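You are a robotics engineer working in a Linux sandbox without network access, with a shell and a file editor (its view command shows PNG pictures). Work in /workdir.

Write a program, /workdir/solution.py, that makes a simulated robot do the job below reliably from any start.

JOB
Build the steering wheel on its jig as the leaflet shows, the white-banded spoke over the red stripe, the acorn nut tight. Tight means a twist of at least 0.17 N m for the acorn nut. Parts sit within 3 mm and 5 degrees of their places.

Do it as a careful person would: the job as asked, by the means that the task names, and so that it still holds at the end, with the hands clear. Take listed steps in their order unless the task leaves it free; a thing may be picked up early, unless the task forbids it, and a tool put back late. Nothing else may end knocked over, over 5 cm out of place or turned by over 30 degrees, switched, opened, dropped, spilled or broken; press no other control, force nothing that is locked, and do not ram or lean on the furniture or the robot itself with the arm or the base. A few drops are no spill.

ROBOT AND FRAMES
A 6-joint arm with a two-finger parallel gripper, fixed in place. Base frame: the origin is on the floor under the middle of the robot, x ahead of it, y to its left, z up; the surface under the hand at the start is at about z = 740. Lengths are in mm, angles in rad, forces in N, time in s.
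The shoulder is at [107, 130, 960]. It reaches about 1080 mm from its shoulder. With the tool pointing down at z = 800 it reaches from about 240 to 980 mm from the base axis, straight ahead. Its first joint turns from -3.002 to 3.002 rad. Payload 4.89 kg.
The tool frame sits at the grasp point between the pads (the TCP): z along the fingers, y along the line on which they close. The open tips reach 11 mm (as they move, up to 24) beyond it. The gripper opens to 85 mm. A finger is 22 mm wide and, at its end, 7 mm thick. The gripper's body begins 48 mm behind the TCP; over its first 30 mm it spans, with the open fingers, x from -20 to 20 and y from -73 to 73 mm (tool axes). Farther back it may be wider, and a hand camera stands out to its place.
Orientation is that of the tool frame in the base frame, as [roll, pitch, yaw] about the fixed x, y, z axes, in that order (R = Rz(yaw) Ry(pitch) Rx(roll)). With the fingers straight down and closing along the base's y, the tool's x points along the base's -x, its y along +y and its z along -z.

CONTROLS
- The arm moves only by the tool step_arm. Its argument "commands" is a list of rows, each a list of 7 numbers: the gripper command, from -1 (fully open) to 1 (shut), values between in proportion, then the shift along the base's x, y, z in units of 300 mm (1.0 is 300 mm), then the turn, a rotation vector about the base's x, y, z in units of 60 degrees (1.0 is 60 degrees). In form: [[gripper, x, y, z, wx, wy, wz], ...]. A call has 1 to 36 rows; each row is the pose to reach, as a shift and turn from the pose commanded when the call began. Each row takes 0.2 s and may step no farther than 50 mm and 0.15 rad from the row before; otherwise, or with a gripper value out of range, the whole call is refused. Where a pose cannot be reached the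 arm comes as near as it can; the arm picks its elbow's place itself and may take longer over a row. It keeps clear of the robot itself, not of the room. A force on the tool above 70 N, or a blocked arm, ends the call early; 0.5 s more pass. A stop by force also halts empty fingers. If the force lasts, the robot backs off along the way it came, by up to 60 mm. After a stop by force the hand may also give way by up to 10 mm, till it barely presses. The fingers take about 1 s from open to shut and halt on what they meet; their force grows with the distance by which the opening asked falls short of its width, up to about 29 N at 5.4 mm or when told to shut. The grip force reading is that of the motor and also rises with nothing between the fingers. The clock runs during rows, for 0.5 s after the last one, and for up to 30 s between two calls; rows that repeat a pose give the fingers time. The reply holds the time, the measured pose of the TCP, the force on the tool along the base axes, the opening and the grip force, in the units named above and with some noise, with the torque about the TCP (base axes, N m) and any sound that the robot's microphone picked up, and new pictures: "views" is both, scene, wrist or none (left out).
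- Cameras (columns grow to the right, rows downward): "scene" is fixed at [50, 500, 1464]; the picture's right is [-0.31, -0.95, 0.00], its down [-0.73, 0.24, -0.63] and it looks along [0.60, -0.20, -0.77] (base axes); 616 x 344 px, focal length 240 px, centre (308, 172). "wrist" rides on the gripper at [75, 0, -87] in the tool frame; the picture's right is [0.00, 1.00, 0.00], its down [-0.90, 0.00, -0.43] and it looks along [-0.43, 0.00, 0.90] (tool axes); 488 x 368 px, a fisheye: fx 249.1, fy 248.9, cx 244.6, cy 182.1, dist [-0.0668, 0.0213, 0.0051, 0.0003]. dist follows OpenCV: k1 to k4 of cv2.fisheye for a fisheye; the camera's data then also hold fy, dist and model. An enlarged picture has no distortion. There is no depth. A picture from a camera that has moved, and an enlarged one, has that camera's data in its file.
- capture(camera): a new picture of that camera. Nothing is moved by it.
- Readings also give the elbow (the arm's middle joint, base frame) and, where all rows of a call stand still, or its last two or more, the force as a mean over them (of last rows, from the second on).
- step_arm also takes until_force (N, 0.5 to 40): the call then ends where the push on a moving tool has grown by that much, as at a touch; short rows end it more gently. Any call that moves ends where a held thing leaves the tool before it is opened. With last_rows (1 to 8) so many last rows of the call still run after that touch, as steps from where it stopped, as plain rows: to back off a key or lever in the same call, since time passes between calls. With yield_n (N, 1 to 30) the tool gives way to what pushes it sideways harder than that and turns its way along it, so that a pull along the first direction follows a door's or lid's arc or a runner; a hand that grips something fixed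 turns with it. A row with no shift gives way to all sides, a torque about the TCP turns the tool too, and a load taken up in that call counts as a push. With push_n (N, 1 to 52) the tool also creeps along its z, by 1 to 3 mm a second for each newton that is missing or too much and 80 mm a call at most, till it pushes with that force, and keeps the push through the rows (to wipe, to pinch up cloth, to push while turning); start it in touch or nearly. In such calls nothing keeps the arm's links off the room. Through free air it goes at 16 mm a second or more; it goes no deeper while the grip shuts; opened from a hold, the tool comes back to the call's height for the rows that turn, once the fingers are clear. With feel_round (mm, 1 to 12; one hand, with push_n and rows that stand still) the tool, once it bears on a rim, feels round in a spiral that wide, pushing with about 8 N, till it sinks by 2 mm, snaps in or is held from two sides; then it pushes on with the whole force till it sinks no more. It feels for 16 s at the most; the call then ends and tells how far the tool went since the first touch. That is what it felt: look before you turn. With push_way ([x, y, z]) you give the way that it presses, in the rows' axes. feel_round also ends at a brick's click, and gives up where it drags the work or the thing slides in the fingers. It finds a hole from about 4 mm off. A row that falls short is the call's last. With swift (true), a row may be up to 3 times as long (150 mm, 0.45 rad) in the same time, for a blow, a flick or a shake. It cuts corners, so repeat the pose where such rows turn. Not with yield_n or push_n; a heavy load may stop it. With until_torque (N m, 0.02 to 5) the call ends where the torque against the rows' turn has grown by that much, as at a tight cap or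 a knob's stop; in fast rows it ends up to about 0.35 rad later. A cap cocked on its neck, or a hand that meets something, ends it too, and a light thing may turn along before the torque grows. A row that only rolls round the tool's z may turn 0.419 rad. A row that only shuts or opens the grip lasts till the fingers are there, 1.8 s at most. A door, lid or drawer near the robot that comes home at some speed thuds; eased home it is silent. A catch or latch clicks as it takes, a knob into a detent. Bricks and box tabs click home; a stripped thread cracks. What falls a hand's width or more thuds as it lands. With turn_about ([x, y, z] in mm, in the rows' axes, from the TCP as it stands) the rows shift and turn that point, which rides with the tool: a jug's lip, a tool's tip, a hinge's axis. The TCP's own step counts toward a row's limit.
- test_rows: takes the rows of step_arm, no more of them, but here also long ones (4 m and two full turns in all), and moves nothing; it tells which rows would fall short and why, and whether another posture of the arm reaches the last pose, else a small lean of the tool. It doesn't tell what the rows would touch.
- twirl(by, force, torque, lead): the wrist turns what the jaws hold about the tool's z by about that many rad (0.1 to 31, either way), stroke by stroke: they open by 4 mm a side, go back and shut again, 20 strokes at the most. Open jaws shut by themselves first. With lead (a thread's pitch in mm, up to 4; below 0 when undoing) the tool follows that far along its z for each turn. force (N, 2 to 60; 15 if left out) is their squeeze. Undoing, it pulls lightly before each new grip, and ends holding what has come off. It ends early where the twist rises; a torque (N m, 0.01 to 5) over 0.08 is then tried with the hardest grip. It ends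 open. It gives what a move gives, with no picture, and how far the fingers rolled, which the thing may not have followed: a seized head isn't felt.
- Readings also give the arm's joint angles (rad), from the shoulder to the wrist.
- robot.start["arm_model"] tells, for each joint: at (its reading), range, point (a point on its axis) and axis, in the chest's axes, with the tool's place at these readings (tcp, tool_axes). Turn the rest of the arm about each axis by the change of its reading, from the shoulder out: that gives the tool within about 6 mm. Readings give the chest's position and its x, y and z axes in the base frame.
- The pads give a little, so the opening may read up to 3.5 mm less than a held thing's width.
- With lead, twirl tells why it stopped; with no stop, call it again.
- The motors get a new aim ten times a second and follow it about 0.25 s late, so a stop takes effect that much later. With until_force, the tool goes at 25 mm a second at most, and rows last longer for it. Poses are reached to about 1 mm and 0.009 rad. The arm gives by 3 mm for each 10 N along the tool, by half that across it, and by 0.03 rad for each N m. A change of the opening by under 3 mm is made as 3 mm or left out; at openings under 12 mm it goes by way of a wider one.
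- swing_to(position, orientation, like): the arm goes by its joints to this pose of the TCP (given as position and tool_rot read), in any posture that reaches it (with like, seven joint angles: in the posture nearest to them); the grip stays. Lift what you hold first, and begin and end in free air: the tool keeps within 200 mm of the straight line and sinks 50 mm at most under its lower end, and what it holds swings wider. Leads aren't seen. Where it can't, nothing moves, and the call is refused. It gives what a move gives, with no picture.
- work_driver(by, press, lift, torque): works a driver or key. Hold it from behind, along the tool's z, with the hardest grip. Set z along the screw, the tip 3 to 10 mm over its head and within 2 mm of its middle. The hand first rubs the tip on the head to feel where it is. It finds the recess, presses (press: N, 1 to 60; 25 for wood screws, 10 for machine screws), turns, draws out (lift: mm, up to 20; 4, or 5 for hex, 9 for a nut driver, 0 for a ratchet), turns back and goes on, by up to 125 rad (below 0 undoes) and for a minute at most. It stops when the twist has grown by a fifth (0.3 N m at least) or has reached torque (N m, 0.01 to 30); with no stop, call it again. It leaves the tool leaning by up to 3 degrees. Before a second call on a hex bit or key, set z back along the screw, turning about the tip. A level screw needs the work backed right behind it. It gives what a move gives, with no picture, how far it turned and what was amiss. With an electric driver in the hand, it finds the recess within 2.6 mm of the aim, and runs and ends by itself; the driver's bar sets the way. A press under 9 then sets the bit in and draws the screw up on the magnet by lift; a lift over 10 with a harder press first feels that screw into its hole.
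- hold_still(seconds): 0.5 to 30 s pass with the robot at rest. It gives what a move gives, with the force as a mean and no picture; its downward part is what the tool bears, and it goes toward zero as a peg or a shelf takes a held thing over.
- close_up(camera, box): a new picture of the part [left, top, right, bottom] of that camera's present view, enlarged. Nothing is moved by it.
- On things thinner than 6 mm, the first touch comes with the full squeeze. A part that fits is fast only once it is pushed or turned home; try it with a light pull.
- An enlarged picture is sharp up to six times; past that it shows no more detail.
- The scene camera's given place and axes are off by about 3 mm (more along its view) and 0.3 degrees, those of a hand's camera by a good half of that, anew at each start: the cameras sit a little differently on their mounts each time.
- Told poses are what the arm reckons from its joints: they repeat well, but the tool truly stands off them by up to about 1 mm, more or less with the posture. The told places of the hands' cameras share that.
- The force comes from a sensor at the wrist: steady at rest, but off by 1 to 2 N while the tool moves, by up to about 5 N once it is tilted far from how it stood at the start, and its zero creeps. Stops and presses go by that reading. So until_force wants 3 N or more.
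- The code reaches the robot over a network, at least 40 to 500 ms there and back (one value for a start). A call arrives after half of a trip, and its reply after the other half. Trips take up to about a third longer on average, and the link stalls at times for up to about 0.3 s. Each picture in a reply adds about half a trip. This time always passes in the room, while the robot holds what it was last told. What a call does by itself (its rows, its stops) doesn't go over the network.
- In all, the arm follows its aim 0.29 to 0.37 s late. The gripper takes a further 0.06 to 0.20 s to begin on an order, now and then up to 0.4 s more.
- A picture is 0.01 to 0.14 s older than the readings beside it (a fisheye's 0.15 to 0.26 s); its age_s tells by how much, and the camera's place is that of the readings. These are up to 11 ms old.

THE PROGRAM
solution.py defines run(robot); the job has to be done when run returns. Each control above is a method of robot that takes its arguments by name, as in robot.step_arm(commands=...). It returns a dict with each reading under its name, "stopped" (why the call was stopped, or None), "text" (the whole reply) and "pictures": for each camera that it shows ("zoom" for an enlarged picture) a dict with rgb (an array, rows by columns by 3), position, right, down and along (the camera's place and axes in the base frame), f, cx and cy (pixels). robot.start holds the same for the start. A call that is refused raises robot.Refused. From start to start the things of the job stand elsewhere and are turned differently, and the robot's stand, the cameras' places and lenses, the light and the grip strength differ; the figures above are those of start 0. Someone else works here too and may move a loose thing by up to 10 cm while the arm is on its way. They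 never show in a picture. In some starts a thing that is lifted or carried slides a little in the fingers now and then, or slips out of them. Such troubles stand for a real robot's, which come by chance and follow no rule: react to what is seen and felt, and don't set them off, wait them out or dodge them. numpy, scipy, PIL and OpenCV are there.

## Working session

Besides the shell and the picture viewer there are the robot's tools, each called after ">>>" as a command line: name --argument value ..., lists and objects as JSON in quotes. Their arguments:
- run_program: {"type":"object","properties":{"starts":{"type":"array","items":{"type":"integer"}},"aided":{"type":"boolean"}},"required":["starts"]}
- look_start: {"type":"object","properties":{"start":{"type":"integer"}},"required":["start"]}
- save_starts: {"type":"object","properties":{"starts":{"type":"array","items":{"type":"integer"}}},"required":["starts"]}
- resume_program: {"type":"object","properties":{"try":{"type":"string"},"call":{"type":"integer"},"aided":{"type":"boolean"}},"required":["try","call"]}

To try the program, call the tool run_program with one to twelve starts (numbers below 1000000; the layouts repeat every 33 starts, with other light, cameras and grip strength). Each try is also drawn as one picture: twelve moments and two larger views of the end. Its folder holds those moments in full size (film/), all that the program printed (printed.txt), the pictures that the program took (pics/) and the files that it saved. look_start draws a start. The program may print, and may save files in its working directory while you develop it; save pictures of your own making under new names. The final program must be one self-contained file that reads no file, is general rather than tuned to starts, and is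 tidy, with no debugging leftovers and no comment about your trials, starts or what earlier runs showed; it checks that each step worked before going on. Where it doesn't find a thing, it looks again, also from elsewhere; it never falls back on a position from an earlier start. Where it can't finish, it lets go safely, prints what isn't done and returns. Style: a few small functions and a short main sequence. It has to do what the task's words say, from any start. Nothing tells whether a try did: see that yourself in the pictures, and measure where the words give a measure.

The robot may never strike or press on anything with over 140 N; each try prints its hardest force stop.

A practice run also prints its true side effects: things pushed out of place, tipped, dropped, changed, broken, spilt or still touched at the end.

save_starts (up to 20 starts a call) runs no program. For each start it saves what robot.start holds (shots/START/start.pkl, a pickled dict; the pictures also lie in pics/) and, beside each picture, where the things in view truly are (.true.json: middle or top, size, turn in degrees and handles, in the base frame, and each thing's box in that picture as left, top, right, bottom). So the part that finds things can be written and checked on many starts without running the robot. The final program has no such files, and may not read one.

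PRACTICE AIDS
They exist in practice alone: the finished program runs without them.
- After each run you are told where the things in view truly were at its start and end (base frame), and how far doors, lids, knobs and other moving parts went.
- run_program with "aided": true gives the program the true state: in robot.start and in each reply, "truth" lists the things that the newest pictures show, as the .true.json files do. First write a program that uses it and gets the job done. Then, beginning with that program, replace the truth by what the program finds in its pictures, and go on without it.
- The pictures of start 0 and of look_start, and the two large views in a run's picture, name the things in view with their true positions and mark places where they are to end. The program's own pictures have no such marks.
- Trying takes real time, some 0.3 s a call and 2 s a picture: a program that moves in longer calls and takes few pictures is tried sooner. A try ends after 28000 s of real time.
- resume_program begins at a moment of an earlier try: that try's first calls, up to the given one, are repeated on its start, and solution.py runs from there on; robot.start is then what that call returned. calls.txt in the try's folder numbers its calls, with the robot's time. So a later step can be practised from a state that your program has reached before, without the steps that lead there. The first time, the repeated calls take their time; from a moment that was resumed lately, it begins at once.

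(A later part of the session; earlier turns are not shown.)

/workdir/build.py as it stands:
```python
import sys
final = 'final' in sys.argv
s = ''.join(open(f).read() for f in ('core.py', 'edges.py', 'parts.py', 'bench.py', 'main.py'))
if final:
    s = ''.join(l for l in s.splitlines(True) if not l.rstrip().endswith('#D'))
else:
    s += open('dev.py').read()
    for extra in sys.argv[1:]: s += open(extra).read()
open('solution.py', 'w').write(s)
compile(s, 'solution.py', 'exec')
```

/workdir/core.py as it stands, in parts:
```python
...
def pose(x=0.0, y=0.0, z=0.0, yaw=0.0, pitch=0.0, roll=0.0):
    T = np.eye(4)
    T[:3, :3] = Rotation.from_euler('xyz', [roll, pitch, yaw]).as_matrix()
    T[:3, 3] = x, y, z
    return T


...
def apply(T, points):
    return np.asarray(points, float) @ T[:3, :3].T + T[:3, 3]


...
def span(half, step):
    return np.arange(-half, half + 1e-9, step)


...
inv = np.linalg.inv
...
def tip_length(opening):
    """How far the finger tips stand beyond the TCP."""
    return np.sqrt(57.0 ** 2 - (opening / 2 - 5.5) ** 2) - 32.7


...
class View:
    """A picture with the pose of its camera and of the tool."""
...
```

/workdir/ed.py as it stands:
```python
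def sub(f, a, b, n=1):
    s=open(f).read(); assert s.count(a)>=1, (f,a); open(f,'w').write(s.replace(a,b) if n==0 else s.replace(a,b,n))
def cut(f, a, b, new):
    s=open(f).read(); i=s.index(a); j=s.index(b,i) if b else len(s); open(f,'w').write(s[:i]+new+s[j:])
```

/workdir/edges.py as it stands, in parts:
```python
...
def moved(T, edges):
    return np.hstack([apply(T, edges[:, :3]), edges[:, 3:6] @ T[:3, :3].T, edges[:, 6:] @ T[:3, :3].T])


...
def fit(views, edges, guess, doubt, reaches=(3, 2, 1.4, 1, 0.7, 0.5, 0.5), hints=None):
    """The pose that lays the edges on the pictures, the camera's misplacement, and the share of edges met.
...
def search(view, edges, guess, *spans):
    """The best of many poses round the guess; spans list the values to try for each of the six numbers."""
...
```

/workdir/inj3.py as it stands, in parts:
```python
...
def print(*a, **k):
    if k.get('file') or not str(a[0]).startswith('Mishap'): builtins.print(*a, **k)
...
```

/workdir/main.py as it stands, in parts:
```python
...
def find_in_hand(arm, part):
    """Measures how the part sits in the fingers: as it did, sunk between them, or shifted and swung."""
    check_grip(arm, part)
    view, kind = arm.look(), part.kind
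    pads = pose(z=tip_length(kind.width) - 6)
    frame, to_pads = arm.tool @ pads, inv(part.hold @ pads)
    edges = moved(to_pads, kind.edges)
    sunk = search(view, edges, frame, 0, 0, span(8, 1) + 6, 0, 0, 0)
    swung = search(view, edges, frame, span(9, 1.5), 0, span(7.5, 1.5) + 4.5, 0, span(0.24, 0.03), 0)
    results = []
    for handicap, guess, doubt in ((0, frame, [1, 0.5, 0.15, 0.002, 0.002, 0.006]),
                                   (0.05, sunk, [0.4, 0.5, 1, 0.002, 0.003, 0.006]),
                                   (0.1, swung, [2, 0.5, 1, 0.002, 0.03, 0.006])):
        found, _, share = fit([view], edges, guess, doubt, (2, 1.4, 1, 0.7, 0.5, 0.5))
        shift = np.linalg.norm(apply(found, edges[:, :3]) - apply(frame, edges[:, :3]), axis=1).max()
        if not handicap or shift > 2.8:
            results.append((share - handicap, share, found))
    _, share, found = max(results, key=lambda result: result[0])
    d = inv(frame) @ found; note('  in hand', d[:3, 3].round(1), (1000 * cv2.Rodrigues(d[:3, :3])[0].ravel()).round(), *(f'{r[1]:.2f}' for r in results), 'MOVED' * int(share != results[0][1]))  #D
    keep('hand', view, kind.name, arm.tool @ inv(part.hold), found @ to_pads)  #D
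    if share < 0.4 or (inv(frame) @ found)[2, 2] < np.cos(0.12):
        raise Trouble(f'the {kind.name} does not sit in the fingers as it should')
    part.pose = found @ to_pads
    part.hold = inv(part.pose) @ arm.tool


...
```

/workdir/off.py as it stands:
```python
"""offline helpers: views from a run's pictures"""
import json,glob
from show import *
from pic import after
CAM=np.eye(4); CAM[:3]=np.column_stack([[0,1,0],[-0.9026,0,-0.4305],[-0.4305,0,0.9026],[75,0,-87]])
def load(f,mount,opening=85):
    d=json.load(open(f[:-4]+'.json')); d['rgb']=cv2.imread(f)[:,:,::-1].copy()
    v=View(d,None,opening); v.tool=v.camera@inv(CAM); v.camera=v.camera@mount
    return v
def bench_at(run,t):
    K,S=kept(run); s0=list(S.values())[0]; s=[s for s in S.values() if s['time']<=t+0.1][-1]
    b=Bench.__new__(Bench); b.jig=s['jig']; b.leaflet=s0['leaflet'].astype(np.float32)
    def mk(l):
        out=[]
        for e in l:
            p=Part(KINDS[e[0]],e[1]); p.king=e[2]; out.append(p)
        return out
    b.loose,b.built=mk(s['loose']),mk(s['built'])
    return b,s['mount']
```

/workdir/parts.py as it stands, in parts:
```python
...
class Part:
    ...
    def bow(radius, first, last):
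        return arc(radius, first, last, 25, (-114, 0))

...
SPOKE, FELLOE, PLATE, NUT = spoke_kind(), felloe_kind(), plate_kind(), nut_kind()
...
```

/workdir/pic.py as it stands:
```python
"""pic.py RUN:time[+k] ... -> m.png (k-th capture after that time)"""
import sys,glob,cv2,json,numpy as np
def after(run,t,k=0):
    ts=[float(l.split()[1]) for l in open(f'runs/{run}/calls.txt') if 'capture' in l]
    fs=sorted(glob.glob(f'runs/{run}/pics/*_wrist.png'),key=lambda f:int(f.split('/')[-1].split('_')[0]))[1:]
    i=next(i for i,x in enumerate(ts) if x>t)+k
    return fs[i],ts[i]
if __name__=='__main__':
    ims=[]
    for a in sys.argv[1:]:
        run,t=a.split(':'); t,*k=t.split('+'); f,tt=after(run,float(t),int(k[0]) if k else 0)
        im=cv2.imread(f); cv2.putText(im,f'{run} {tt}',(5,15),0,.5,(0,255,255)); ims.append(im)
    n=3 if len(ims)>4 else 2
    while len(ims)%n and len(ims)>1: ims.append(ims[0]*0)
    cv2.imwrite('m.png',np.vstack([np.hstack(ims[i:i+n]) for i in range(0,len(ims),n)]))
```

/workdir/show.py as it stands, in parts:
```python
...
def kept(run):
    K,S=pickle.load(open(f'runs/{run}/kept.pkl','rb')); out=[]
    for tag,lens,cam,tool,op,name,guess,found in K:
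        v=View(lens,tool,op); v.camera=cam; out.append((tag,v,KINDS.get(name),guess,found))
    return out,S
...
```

```bash
cd /workdir && awk '/^felloe/,/^hub plate/' runs/040_start708/dev.txt | cut -c1-150 | sed -n 1,110p; cat > inj4.py <<'E'
_spot = spot_jig
def spot_jig(view):
    return _spot(view) if view.lens.get('model') == 'fisheye' else None
def build(bench): pass
E
python build.py inj4.py
```

```text
felloe 1 404.2
 approach felloe (-134 -134 6d) insert [-0.  0. 25.] 44 seen 0.75 0.68 
 approach felloe (-134 -133 5d) insert [-0.  0. 25.] 50 seen 0.72 0.73 
  gripped 32.4 2.1 [-0.6, 0.4, 0.8] 419.6 
  in hand [ 0.6  0.7 -0. ] [  0.  -1. -13.] 0.85 
  in hand [-0.1  0.1  0. ] [ 0. -0. -3.] 0.83 
  down [ 0.5 -0.4  8.8] True
  in hand [0.1 0.1 0. ] [ 0. -0. -1.] 0.86 
  pressed -0.1 True 
felloe 2 454.4
 approach felloe (19 -261 4d) insert [-0.  0. 25.] 50 seen 0.57 0.41 
 approach felloe (18 -260 5d) insert [-0.  0. 25.] 50 seen 0.70 0.56 
  gripped 0.0 15.0 [-1.0, 0.2, 1.2] 471.7 SHORT
  TROUBLE the felloe is not in the fingers | None (18 -260 95d) 42 471.7
  COUNT 14 []
  changed [0.21, 0.1, 0.14, 0.12, 0.14, 0.2, 0.05]
  CHECK felloe (114 0 0d)
  pressed -0.4 True 
  CHECK spoke (52 -91 -60d)
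  pressed -0.4 True 
 approach felloe (-57 -278 5d) insert [ 0.  0. 25.] 50 seen 0.58 0.72 
 approach felloe (-58 -277 5d) insert [ 0.  0. 25.] 50 seen 0.71 0.88 
  gripped 32.4 1.9 [-0.5, 0.3, 1.5] 544.4 
  in hand [-0.2 -0.4 -0. ] [-0.  0. -4.] 0.84 
  in hand [ 0.1  0.  -0. ] [-0.  0.  1.] 0.82 
  down [ 0.3 -0.1  6.7] True
  in hand [-0.1 -0.1 -0. ] [-0.  0.  0.] 0.88 
  pressed -1.0 True 
felloe 3 582.2
 approach felloe (32 -322 6d) insert [-0.  0. 25.] 50 seen 0.91 0.33 
 approach felloe (32 -323 6d) insert [-0.  0. 25.] 50 seen 0.75 0.52 
  gripped 32.4 1.8 [-0.8, 0.4, 1.4] 598.2 
  in hand [ 0.5  1.1 -0. ] [  0.  -1. -12.] 0.82 
  in hand [0.1 0.  0. ] [-0. -0. -5.] 0.91 
  down [-0.4 -0.8 11.2] True
  WORKED in [-0.4  0.2 -4.5] [-0.7, 2.9, 2.7] None
  in hand [ 0.  -0.2  0. ] [-0. -0.  2.] 0.93 
  pressed -0.5 True 
felloe 4 637.3
 approach felloe (-43 -412 91d) insert [-0.  0. 25.] 50 seen 0.67 0.61 
 approach felloe (-44 -410 91d) insert [-0.  0. 25.] 50 seen 0.87 0.35 
  gripped 32.4 1.6 [-0.5, 0.4, 1.7] 653.7 
  in hand [-0.3 -0.1  0. ] [-0.  0. -3.] 0.94 
  TROUBLE the arm was stopped on its way: stopped in row 9: the held thing left the tool; the commanded pose is now the measured one | stopped in row 
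  COUNT 14 []
  changed [0.24, 0.14, 0.14, 0.16, 0.19, 0.03, 0.17, 0.03, 0.03]
  CHECK spoke (52 -91 -60d)
  pressed -0.6 True 
  CHECK felloe (114 0 0d)
  pressed -0.6 True 
  CHECK spoke (-52 -91 -120d)
  pressed -0.6 True 
  CHECK spoke (-105 0 180d)
  pressed -0.2 True 
 approach felloe (-63 -299 111d) insert [ 0.  0. 25.] 50 seen 0.84 0.54 
 approach felloe (-64 -300 111d) insert [ 0.  0. 25.] 50 seen 0.74 0.59 
  gripped 32.4 1.4 [-0.5, 0.8, 1.7] 771.0 
  in hand [ 0.3 -0.2 -0. ] [-0. -0.  1.] 0.87 
  in hand [-0.1 -0.2 -0. ] [-0. -0.  1.] 0.84 
  down [-0.3 -0.   7.5] True
  in hand [ 0.1  0.1 -0. ] [-0. -0. -0.] 0.86 
  pressed -0.7 True 
felloe 5 802.7
 approach felloe (-176 -522 -64d) insert [ 0.  0. 25.] 50 seen 0.59 0.47 
 approach felloe (-175 -519 -63d) insert [ 0.  0. 25.] 50 seen 0.43 0.35 
  gripped 32.8 1.6 [-0.9, 0.9, 1.8] 820.1 
  in hand [ 0.7 -0.9 -0. ] [-0. -0.  7.] 0.63 0.36 0.49 
  in hand [-0.1  0.1 -0. ] [-0.  0.  3.] 0.66 0.49 
  down [ 0.   0.2 16.3] True
  WORKED in [-0.1 -0.2 -0.7] [-0.9, 0.7, 3.8] None
  in hand [ 0. -0.  0.] [-0.  1.  3.] 0.56 0.45 
  in hand [ 0.3 -0.1  0. ] [-0.  0.  4.] 0.61 0.46 
  down [ 0.1 -0.3 15. ] True
  WORKED in [ 0.2  0.  -0.5] [-0.7, 0.0, 4.4] None
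  in hand [-0.  0.  0.] [-0.  1.  4.] 0.49 0.44 
  in hand [ 0. -0.  0.] [-0.  1.  2.] 0.50 0.42 
  down [-0.4  0.1 14.2] True
  WORKED in [ 0.3 -0.2 -0.3] [-0.8, 0.3, 4.3] None
  in hand [ 0.1 -0.1  0. ] [-0.  0.  3.] 0.49 0.46 
  in hand [ 0.1 -0.   0. ] [-0.  0.  2.] 0.50 0.46 
  down [-0.2  0.4 14.1] True
  WORKED in [-0.2  0.  -0.3] [-1.5, 0.1, 3.9] None
  in hand [0.1 0.2 0. ] [-0.  0.  2.] 0.49 0.50 0.46 
  TROUBLE the felloe does not go into its place | None (-56 -99 151d) 78 886.6
  set down at (-100 -220 68d) 
  COUNT 14 []
  changed [0.23, 0.12, 0.13, 0.02, 0.02, 0.09, 0.04, 0.15, 0.13, 0.08]
  CHECK felloe (114 0 0d)
  pressed -0.2 True 
 approach felloe (-91 -224 66d) insert [-0.  0. 25.] 50 seen 0.52 0.61 
 approach felloe (-92 -222 66d) insert [-0.  0. 25.] 50 seen 0.87 0.34 
  gripped 32.4 1.3 [-0.5, 0.7, 2.3] 957.3 
  in hand [-0.2  0.6 -0. ] [ 0. -0. -6.] 0.91 
  in hand [0.4 0.2 0. ] [ 0. -0. -1.] 0.88 
  down [ 0.2 -0.6 10.3] True
  WORKED in [-0.1 -0.1 -2.7] [-2.9, -0.8, 2.0] None
  in hand [-0.1 -0.   0. ] [ 0. -0. -1.] 0.88 
  pressed -0.5 True 
felloe 6 1002.8
 approach felloe (100 -554 -91d) set_down [ -0. -12.  27.] 50 seen 0.75 0.17 
 approach felloe (97 -555 -91d) set_down [ -0. -12.  27.] 50 seen 0.68 0.35 
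  gripped 32.8 7.2 [-1.3, -0.3, 2.1] 1020.6 
  set down at (-0 -460 -91d) 
 approach felloe (-0 -460 -91d) insert [-0.  0. 25.] 50 seen 0.68 0.35 
 approach felloe (1 -461 -88d) insert [-0.  0. 25.] 50 seen 0.78 0.45 
  gripped 32.4 1.8 [-0.2, 0.2, 4.5] 1046.6 
  in hand [ 0.1  1.3 -0. ] [ 0. -1. -6.] 0.84 0.72 
  TROUBLE the felloe is not in the fingers | stopped in row 2: the held thing left the tool; the commanded pose is now the measured one (1 -461 2d) 55
  COUNT 14 []
  changed [0.23, 0.16, 0.1, 0.04, 0.02, 0.16, 0.09, 0.15, 0.02, 0.04, 0.03]
```

>>> run_program --starts '[0,6,11,17]'

```text
start 0: the program ran to its end; ended at 63 s after 28 calls; force stops 0; side effects: none; picture: runs/041_start0/film.png
truly, at the start (base frame, mm): king spoke middle [297.0, 492.0, 749.0], turned 135.0 degrees; wheel spoke middle [348.0, 511.0, 749.0], turned 133.0 degrees; wheel spoke middle [411.0, 340.0, 749.0], turned -111.0 degrees; wheel spoke middle [381.0, 699.0, 749.0], turned 43.0 degrees; wheel spoke middle [533.0, 563.0, 749.0], turned 140.0 degrees; wheel spoke middle [231.0, 427.0, 749.0], turned 155.0 degrees; rim felloe middle [601.0, 76.0, 749.0], turned 13.0 degrees; rim felloe middle [822.0, -156.0, 749.0], turned 44.0 degrees; rim felloe middle [717.0, -36.0, 749.0], turned -14.0 degrees; rim felloe middle [942.0, 142.0, 749.0], turned 159.0 degrees; rim felloe middle [745.0, 122.0, 749.0], turned 32.0 degrees; rim felloe middle [882.0, 1.0, 749.0], turned -123.0 degrees; hub plate middle [787.0, 292.0, 748.0], turned 15.0 degrees; acorn nut middle [1038.0, 86.0, 753.0], turned -149.0 degrees
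truly, at the end (base frame, mm): king spoke middle [297.0, 492.0, 749.0], turned 135.0 degrees; wheel spoke middle [348.0, 511.0, 749.0], turned 133.0 degrees; wheel spoke middle [411.0, 340.0, 749.0], turned -111.0 degrees; wheel spoke middle [381.0, 699.0, 749.0], turned 43.0 degrees; wheel spoke middle [533.0, 563.0, 749.0], turned 140.0 degrees; wheel spoke middle [231.0, 427.0, 749.0], turned 155.0 degrees; rim felloe middle [601.0, 76.0, 749.0], turned 13.0 degrees; rim felloe middle [822.0, -156.0, 749.0], turned 44.0 degrees; rim felloe middle [717.0, -36.0, 749.0], turned -14.0 degrees; rim felloe middle [942.0, 142.0, 749.0], turned 159.0 degrees; rim felloe middle [745.0, 122.0, 749.0], turned 32.0 degrees; rim felloe middle [882.0, 1.0, 749.0], turned -123.0 degrees; hub plate middle [787.0, 292.0, 748.0], turned 15.0 degrees

start 6: the program ran to its end; ended at 68 s after 28 calls; force stops 0; side effects: none; picture: runs/041_start6/film.png
truly, at the start (base frame, mm): king spoke middle [719.0, 453.0, 749.0], turned -24.0 degrees; wheel spoke middle [447.0, 410.0, 749.0], turned 129.0 degrees; wheel spoke middle [238.0, 342.0, 749.0], turned -50.0 degrees; wheel spoke middle [536.0, 522.0, 749.0], turned -119.0 degrees; wheel spoke middle [306.0, 341.0, 749.0], turned 135.0 degrees; wheel spoke middle [330.0, 427.0, 749.0], turned 130.0 degrees; rim felloe middle [641.0, 39.0, 749.0], turned 51.0 degrees; rim felloe middle [1036.0, -199.0, 749.0], turned -163.0 degrees; rim felloe middle [805.0, 36.0, 749.0], turned 49.0 degrees; rim felloe middle [858.0, -143.0, 749.0], turned 48.0 degrees; rim felloe middle [879.0, 120.0, 749.0], turned 143.0 degrees; rim felloe middle [941.0, -73.0, 749.0], turned 35.0 degrees; hub plate middle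 [847.0, 256.0, 748.0], turned 36.0 degrees; acorn nut middle [969.0, 5.0, 753.0], turned 163.0 degrees
truly, at the end (base frame, mm): king spoke middle [719.0, 453.0, 749.0], turned -24.0 degrees; wheel spoke middle [447.0, 410.0, 749.0], turned 129.0 degrees; wheel spoke middle [238.0, 342.0, 749.0], turned -50.0 degrees; wheel spoke middle [536.0, 522.0, 749.0], turned -119.0 degrees; wheel spoke middle [306.0, 341.0, 749.0], turned 135.0 degrees; wheel spoke middle [330.0, 427.0, 749.0], turned 130.0 degrees; rim felloe middle [641.0, 39.0, 749.0], turned 51.0 degrees; rim felloe middle [1036.0, -199.0, 749.0], turned -163.0 degrees; rim felloe middle [805.0, 36.0, 749.0], turned 49.0 degrees; rim felloe middle [858.0, -143.0, 749.0], turned 48.0 degrees; rim felloe middle [879.0, 120.0, 749.0], turned 143.0 degrees; rim felloe middle [941.0, -73.0, 749.0], turned 35.0 degrees; hub plate middle [847.0, 256.0, 748.0], turned 36.0 degrees; acorn nut middle [969.0, 5.0, 753.0], turned 163.0 degrees

start 11: the program ran to its end; ended at 101 s after 38 calls; force stops 0; side effects: none; picture: runs/041_start11/film.png
truly, at the start (base frame, mm): king spoke middle [288.0, 507.0, 749.0], turned 135.0 degrees; wheel spoke middle [330.0, 571.0, 749.0], turned 116.0 degrees; wheel spoke middle [457.0, 432.0, 749.0], turned -119.0 degrees; wheel spoke middle [535.0, 565.0, 749.0], turned -39.0 degrees; wheel spoke middle [268.0, 458.0, 749.0], turned 132.0 degrees; wheel spoke middle [241.0, 394.0, 749.0], turned 123.0 degrees; rim felloe middle [852.0, 239.0, 749.0], turned -132.0 degrees; rim felloe middle [795.0, -156.0, 749.0], turned 60.0 degrees; rim felloe middle [668.0, 32.0, 749.0], turned 134.0 degrees; rim felloe middle [847.0, -53.0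, 749.0], turned 57.0 degrees; rim felloe middle [419.0, 223.0, 749.0], turned -141.0 degrees; rim felloe middle [923.0, 37.0, 749.0], turned 42.0 degrees; hub plate middle [746.0, 189.0, 748.0], turned -163.0 degrees; acorn nut middle [664.0, 116.0, 753.0], turned 145.0 degrees
truly, at the end (base frame, mm): king spoke middle [288.0, 507.0, 749.0], turned 135.0 degrees; wheel spoke middle [330.0, 571.0, 749.0], turned 116.0 degrees; wheel spoke middle [457.0, 432.0, 749.0], turned -119.0 degrees; wheel spoke middle [535.0, 565.0, 749.0], turned -39.0 degrees; wheel spoke middle [268.0, 458.0, 749.0], turned 132.0 degrees; wheel spoke middle [241.0, 394.0, 749.0], turned 123.0 degrees; rim felloe middle [852.0, 239.0, 749.0], turned -132.0 degrees; rim felloe middle [795.0, -156.0, 749.0], turned 60.0 degrees; rim felloe middle [668.0, 32.0, 749.0], turned 134.0 degrees; rim felloe middle [847.0, -53.0, 749.0], turned 57.0 degrees; rim felloe middle [419.0, 223.0, 749.0], turned -141.0 degrees; rim felloe middle [923.0, 37.0, 749.0], turned 42.0 degrees; hub plate middle [746.0, 189.0, 748.0], turned -163.0 degrees; acorn nut middle [664.0, 116.0, 753.0], turned 145.0 degrees

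start 17: the program ran to its end; ended at 64 s after 26 calls; force stops 0; side effects: none; picture: runs/041_start17/film.png
truly, at the start (base frame, mm): king spoke middle [401.0, 301.0, 749.0], turned 31.0 degrees; wheel spoke middle [280.0, 486.0, 749.0], turned -17.0 degrees; wheel spoke middle [506.0, 565.0, 749.0], turned -34.0 degrees; wheel spoke middle [767.0, 254.0, 749.0], turned -45.0 degrees; wheel spoke middle [316.0, 156.0, 749.0], turned 144.0 degrees; wheel spoke middle [241.0, 361.0, 749.0], turned -48.0 degrees; rim felloe middle [626.0, -117.0, 749.0], turned 32.0 degrees; rim felloe middle [740.0, -221.0, 749.0], turned -121.0 degrees; rim felloe middle [717.0, -82.0, 749.0], turned 45.0 degrees; rim felloe middle [853.0, -194.0, 749.0], turned 52.0 degrees; rim felloe middle [757.0, -31.0, 749.0], turned 47.0 degrees; rim felloe middle [1002.0, 109.0, 749.0], turned -112.0 degrees; hub plate middle [794.0, 93.0, 748.0], turned 165.0 degrees; acorn nut middle [938.0, -86.0, 753.0], turned -137.0 degrees
truly, at the end (base frame, mm): king spoke middle [401.0, 301.0, 749.0], turned 31.0 degrees; wheel spoke middle [280.0, 486.0, 749.0], turned -17.0 degrees; wheel spoke middle [506.0, 565.0, 749.0], turned -34.0 degrees; wheel spoke middle [767.0, 254.0, 749.0], turned -45.0 degrees; wheel spoke middle [316.0, 156.0, 749.0], turned 144.0 degrees; wheel spoke middle [241.0, 361.0, 749.0], turned -48.0 degrees; rim felloe middle [626.0, -117.0, 749.0], turned 32.0 degrees; rim felloe middle [740.0, -221.0, 749.0], turned -121.0 degrees; rim felloe middle [717.0, -82.0, 749.0], turned 45.0 degrees; rim felloe middle [853.0, -194.0, 749.0], turned 52.0 degrees; rim felloe middle [757.0, -31.0, 749.0], turned 47.0 degrees; rim felloe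 middle [1002.0, 109.0, 749.0], turned -112.0 degrees; hub plate middle [794.0, 93.0, 748.0], turned 165.0 degrees; acorn nut middle [938.0, -86.0, 753.0], turned -137.0 degrees
```

```bash
cd /workdir && cat runs/041_start*/dev.txt runs/041_start*/printed.txt; python pic.py 040_start708:455 040_start708:455+1 040_start708:472 040_start708:803+1 040_start708:820 040_start708:820+1
```

```text
jig share 0.8416583
jig [581.8 298.3] [-1.   0.1  0.2] 14
DONE 63.1
jig share 0.8126291
jig [581.8 298.8] [ 1.   0.9 -1.7] 14
DONE 100.0
jig share 0.8363312
jig [579.4 157. ] [ 0.3  0.7 -0.8] 14
DONE 63.9
jig share 0.7802019
jig [651.4 228.1] [ 1.2  0.5 -1.3] 14
DONE 67.4
```

View /workdir/m.png

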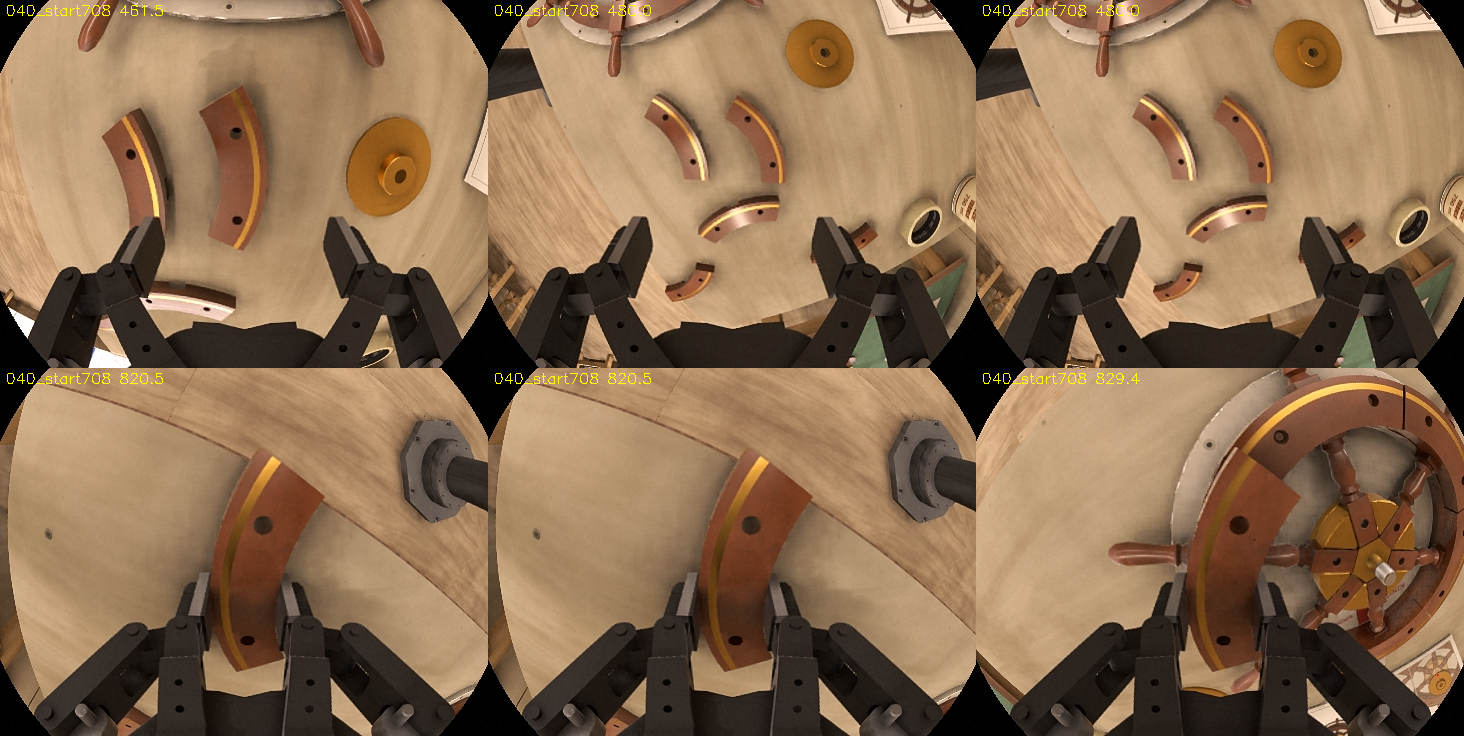

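```bash
cd /workdir && python build.py && cat show.py | head -50; cat > t_arc.py <<'E'
from off import *
K,S=kept('040_start708')
H=[k for k in K if k[0]=='hand' and k[5]=='felloe']
for i,(tag,lens,cam,tool,op,name,guess,found) in enumerate(H):
    v=View(lens,tool,op); v.camera=cam
    res=[]
    for s in span(12,2):
        g=guess@pose(-114)@pose(yaw=s/114)@pose(114)
        T,_,sh=fit([v],FELLOE.edges,g,[1,1,.15,.002,.002,.01],(2,1.4,1,.7,.5,.5)); res.append(sh)
    print(i,np.round(res,2))
E
python t_arc.py
```

```text
import sys
exec(open('solution.py').read())
KINDS={k.name:k for k in (SPOKE,FELLOE,PLATE,NUT)}
def kept(run):
    K,S=pickle.load(open(f'runs/{run}/kept.pkl','rb')); out=[]
    for tag,lens,cam,tool,op,name,guess,found in K:
        v=View(lens,tool,op); v.camera=cam; out.append((tag,v,KINDS.get(name),guess,found))
    return out,S
def draw(view,edges,T,k=2,im=None,col=(0,255,0)):
    if im is None: im=cv2.resize(view.rgb[:,:,::-1],None,fx=k,fy=k,interpolation=cv2.INTER_CUBIC)
    P=apply(T,edges[:,:3]); s=view.camera[:3,3]-P
    seen=view.shows(P)&((edges[:,6:]@T[:3,:3].T*s).sum(1)>0.1*np.linalg.norm(s,axis=1))
    for u in (view.pixels(P[seen])+0.5)*k-0.5: cv2.circle(im,(int(u[0]*16),int(u[1]*16)),10,col,-1,cv2.LINE_AA,4)
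    return im
if __name__=='__main__':
    K,S=kept(sys.argv[1]); ims=[]
    if len(sys.argv)==2: print([(i,k[0],k[2].name[:2]) for i,k in enumerate(K)]); sys.exit()
    jig=list(S.values())[0]['jig']; k=1.5 if len(sys.argv)<=6 else 1
    for i in map(int,sys.argv[2:]):
        tag,v,kind,g,f=K[i]; im=draw(v,kind.edges,f,k); draw(v,JIG_EDGES,jig,k,im,(255,128,0)); cv2.putText(im,f'{i} {tag}',(5,15),0,.5,(0,255,255)); ims.append(im)
    n=2 if k>1 else 3
    while len(ims)%n and len(ims)>1: ims.append(ims[0]*0)
    cv2.imwrite('m.png',np.vstack([np.hstack(ims[i:i+n]) for i in range(0,len(ims),n)]))Traceback (most recent call last):
  File "/workdir/t_arc.py", line 3, in <module>
    H=[k for k in K if k[0]=='hand' and k[5]=='felloe']
                                        ~^^^
IndexError: tuple index out of range
```

```bash
cd /workdir && cat > t_arc.py <<'E'
from off import *
K,S=kept('040_start708')
for i,(tag,v,kind,guess,found) in enumerate(K):
    if tag!='hand' or kind is not FELLOE: continue
    res=[]
    for s in span(12,2):
        g=guess@pose(-114)@pose(yaw=s/114)@pose(114)
        T,_,sh=fit([v],FELLOE.edges,g,[1,1,.15,.002,.002,.01],(2,1.4,1,.7,.5,.5)); res.append(sh)
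    print(i,np.round(res,2))
E
python t_arc.py
```

```text
18 [0.59 0.59 0.61 0.65 0.63 0.76 0.86 0.86 0.66 0.64 0.61 0.61 0.58]
19 [0.59 0.57 0.66 0.62 0.67 0.81 0.83 0.82 0.66 0.64 0.59 0.56 0.55]
20 [0.57 0.59 0.65 0.65 0.64 0.86 0.87 0.87 0.7  0.64 0.62 0.57 0.57]
22 [0.56 0.55 0.61 0.65 0.63 0.85 0.83 0.83 0.64 0.6  0.63 0.57 0.58]
23 [0.56 0.56 0.62 0.62 0.64 0.82 0.82 0.83 0.65 0.62 0.63 0.56 0.58]
24 [0.58 0.59 0.61 0.64 0.64 0.88 0.88 0.88 0.63 0.59 0.65 0.58 0.59]
25 [0.56 0.59 0.63 0.65 0.64 0.71 0.84 0.85 0.65 0.62 0.61 0.56 0.53]
26 [0.57 0.57 0.64 0.63 0.65 0.92 0.91 0.9  0.65 0.63 0.61 0.59 0.57]
27 [0.59 0.59 0.66 0.64 0.68 0.94 0.93 0.92 0.65 0.64 0.66 0.58 0.58]
28 [0.56 0.57 0.64 0.64 0.63 0.92 0.93 0.92 0.66 0.61 0.63 0.56 0.53]
30 [0.54 0.59 0.58 0.66 0.64 0.87 0.87 0.7  0.64 0.61 0.64 0.58 0.59]
31 [0.54 0.54 0.58 0.63 0.64 0.83 0.84 0.84 0.63 0.59 0.62 0.57 0.58]
32 [0.53 0.56 0.61 0.61 0.62 0.85 0.86 0.85 0.62 0.6  0.62 0.57 0.56]
33 [0.64 0.91 0.93 0.93 0.59 0.64 0.64 0.56 0.54 0.54 0.55 0.51 0.57]
34 [0.68 0.9  0.92 0.93 0.68 0.62 0.65 0.58 0.55 0.54 0.55 0.53 0.53]
35 [0.61 0.68 0.78 0.78 0.6  0.55 0.57 0.52 0.51 0.49 0.5  0.48 0.52]
36 [0.62 0.67 0.77 0.78 0.59 0.58 0.61 0.53 0.51 0.5  0.5  0.5  0.57]
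37 [0.51 0.58 0.63 0.67 0.5  0.5  0.51 0.45 0.43 0.43 0.42 0.42 0.47]
38 [0.53 0.59 0.66 0.67 0.52 0.52 0.5  0.47 0.43 0.43 0.45 0.43 0.5 ]
39 [0.53 0.57 0.64 0.65 0.64 0.5  0.49 0.47 0.44 0.43 0.43 0.41 0.48]
40 [0.52 0.55 0.6  0.65 0.62 0.52 0.49 0.45 0.43 0.43 0.44 0.44 0.48]
41 [0.48 0.56 0.57 0.62 0.6  0.51 0.49 0.45 0.39 0.4  0.43 0.42 0.47]
43 [0.55 0.58 0.63 0.62 0.63 0.9  0.91 0.9  0.63 0.63 0.61 0.59 0.55]
44 [0.57 0.59 0.64 0.64 0.65 0.73 0.88 0.88 0.66 0.63 0.61 0.58 0.55]
45 [0.6  0.6  0.68 0.61 0.63 0.86 0.88 0.88 0.66 0.65 0.62 0.56 0.54]
46 [0.57 0.57 0.64 0.64 0.66 0.72 0.84 0.83 0.66 0.66 0.64 0.58 0.55]
48 [0.53 0.55 0.61 0.63 0.62 0.94 0.95 0.93 0.66 0.6  0.64 0.56 0.56]
49 [0.55 0.61 0.63 0.63 0.64 0.88 0.9  0.92 0.65 0.62 0.63 0.57 0.57]
50 [0.57 0.56 0.65 0.65 0.63 0.88 0.89 0.91 0.61 0.6  0.64 0.55 0.54]
```

```bash
cd /workdir && python - <<'E'
from ed import *
sub('main.py','''    results = []
    for handicap, guess, doubt in ((0, frame, [1, 0.5, 0.15, 0.002, 0.002, 0.006]),
                                   (0.05, sunk, [0.4, 0.5, 1, 0.002, 0.003, 0.006]),
                                   (0.1, swung, [2, 0.5, 1, 0.002, 0.03, 0.006])):
''','''    level = [1, 0.5, 0.15, 0.002, 0.002, 0.006]
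    guesses = [(0, frame, level), (0.05, sunk, [0.4, 0.5, 1, 0.002, 0.003, 0.006]),
               (0.1, swung, [2, 0.5, 1, 0.002, 0.03, 0.006])]
    if kind is FELLOE:
        centre = to_pads @ pose(-114)
        slid = search(view, moved(inv(centre), edges), frame @ centre, 0, 0, 0, 0, 0, span(0.12, 0.012))
        guesses.append((0.1, slid @ inv(centre), level))
    results = []
    for handicap, guess, doubt in guesses:
''')
sub('main.py','as it did, sunk between them, or shifted and swung.','as it did, sunk between them, shifted and swung, or along its bow.')
E
python build.py; cat > t_arc2.py <<'E'
from off import *
from multiprocessing import Pool
def one(run):
    try: K,S=kept(run)
    except Exception: return []
    out=[]
    for i,(tag,v,kind,guess,found) in enumerate(K):
        if tag!='hand' or kind is not FELLOE: continue
        hold=inv(guess)@v.tool; pads=pose(z=tip_length(32)-6); frame,to_pads=v.tool@pads,inv(hold@pads)
        edges=moved(to_pads,kind.edges); level=[1,.5,.15,.002,.002,.006]; R=(2,1.4,1,.7,.5,.5)
        centre=to_pads@pose(-114)
        slid=search(v,moved(inv(centre),edges),frame@centre,0,0,0,0,0,span(.12,.012))@inv(centre)
        T,_,sh=fit([v],edges,slid,level,R)
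        s0=fit([v],edges,found@inv(to_pads),level,(.5,))[2]
        shift=np.linalg.norm(apply(T,edges[:,:3])-apply(frame,edges[:,:3]),axis=1).max()
        out.append((run,i,round(shift,1),round(float(sh),2),round(float(s0),2)))
    return out
runs=[d[5:] for d in sorted(glob.glob('runs/03[123]*')+glob.glob('runs/040*')+glob.glob('runs/029*'))]
with Pool(4) as p: R=sum(p.map(one,runs),[])
print(len(R)); 
for r in R:
    if r[2]>2.8 and r[3]>r[4]: print(r)
E
nproc; time python t_arc2.py
```

```text
2
705
('031_start345', 54, np.float64(4.6), 0.91, 0.64)
('040_start708', 33, np.float64(10.4), 0.94, 0.63)
('040_start708', 34, np.float64(9.1), 0.92, 0.65)
('040_start708', 35, np.float64(8.6), 0.77, 0.56)
('040_start708', 36, np.float64(8.5), 0.77, 0.61)
('040_start708', 37, np.float64(7.5), 0.66, 0.51)
('040_start708', 38, np.float64(7.4), 0.67, 0.5)
('040_start708', 39, np.float64(7.4), 0.66, 0.49)
('040_start708', 40, np.float64(7.1), 0.65, 0.49)
('040_start708', 41, np.float64(7.3), 0.57, 0.48)
real	0m15.140s
user	0m22.147s
sys	0m5.214s
```

```bash
cd /workdir && python build.py
```

```text
(no output)
```

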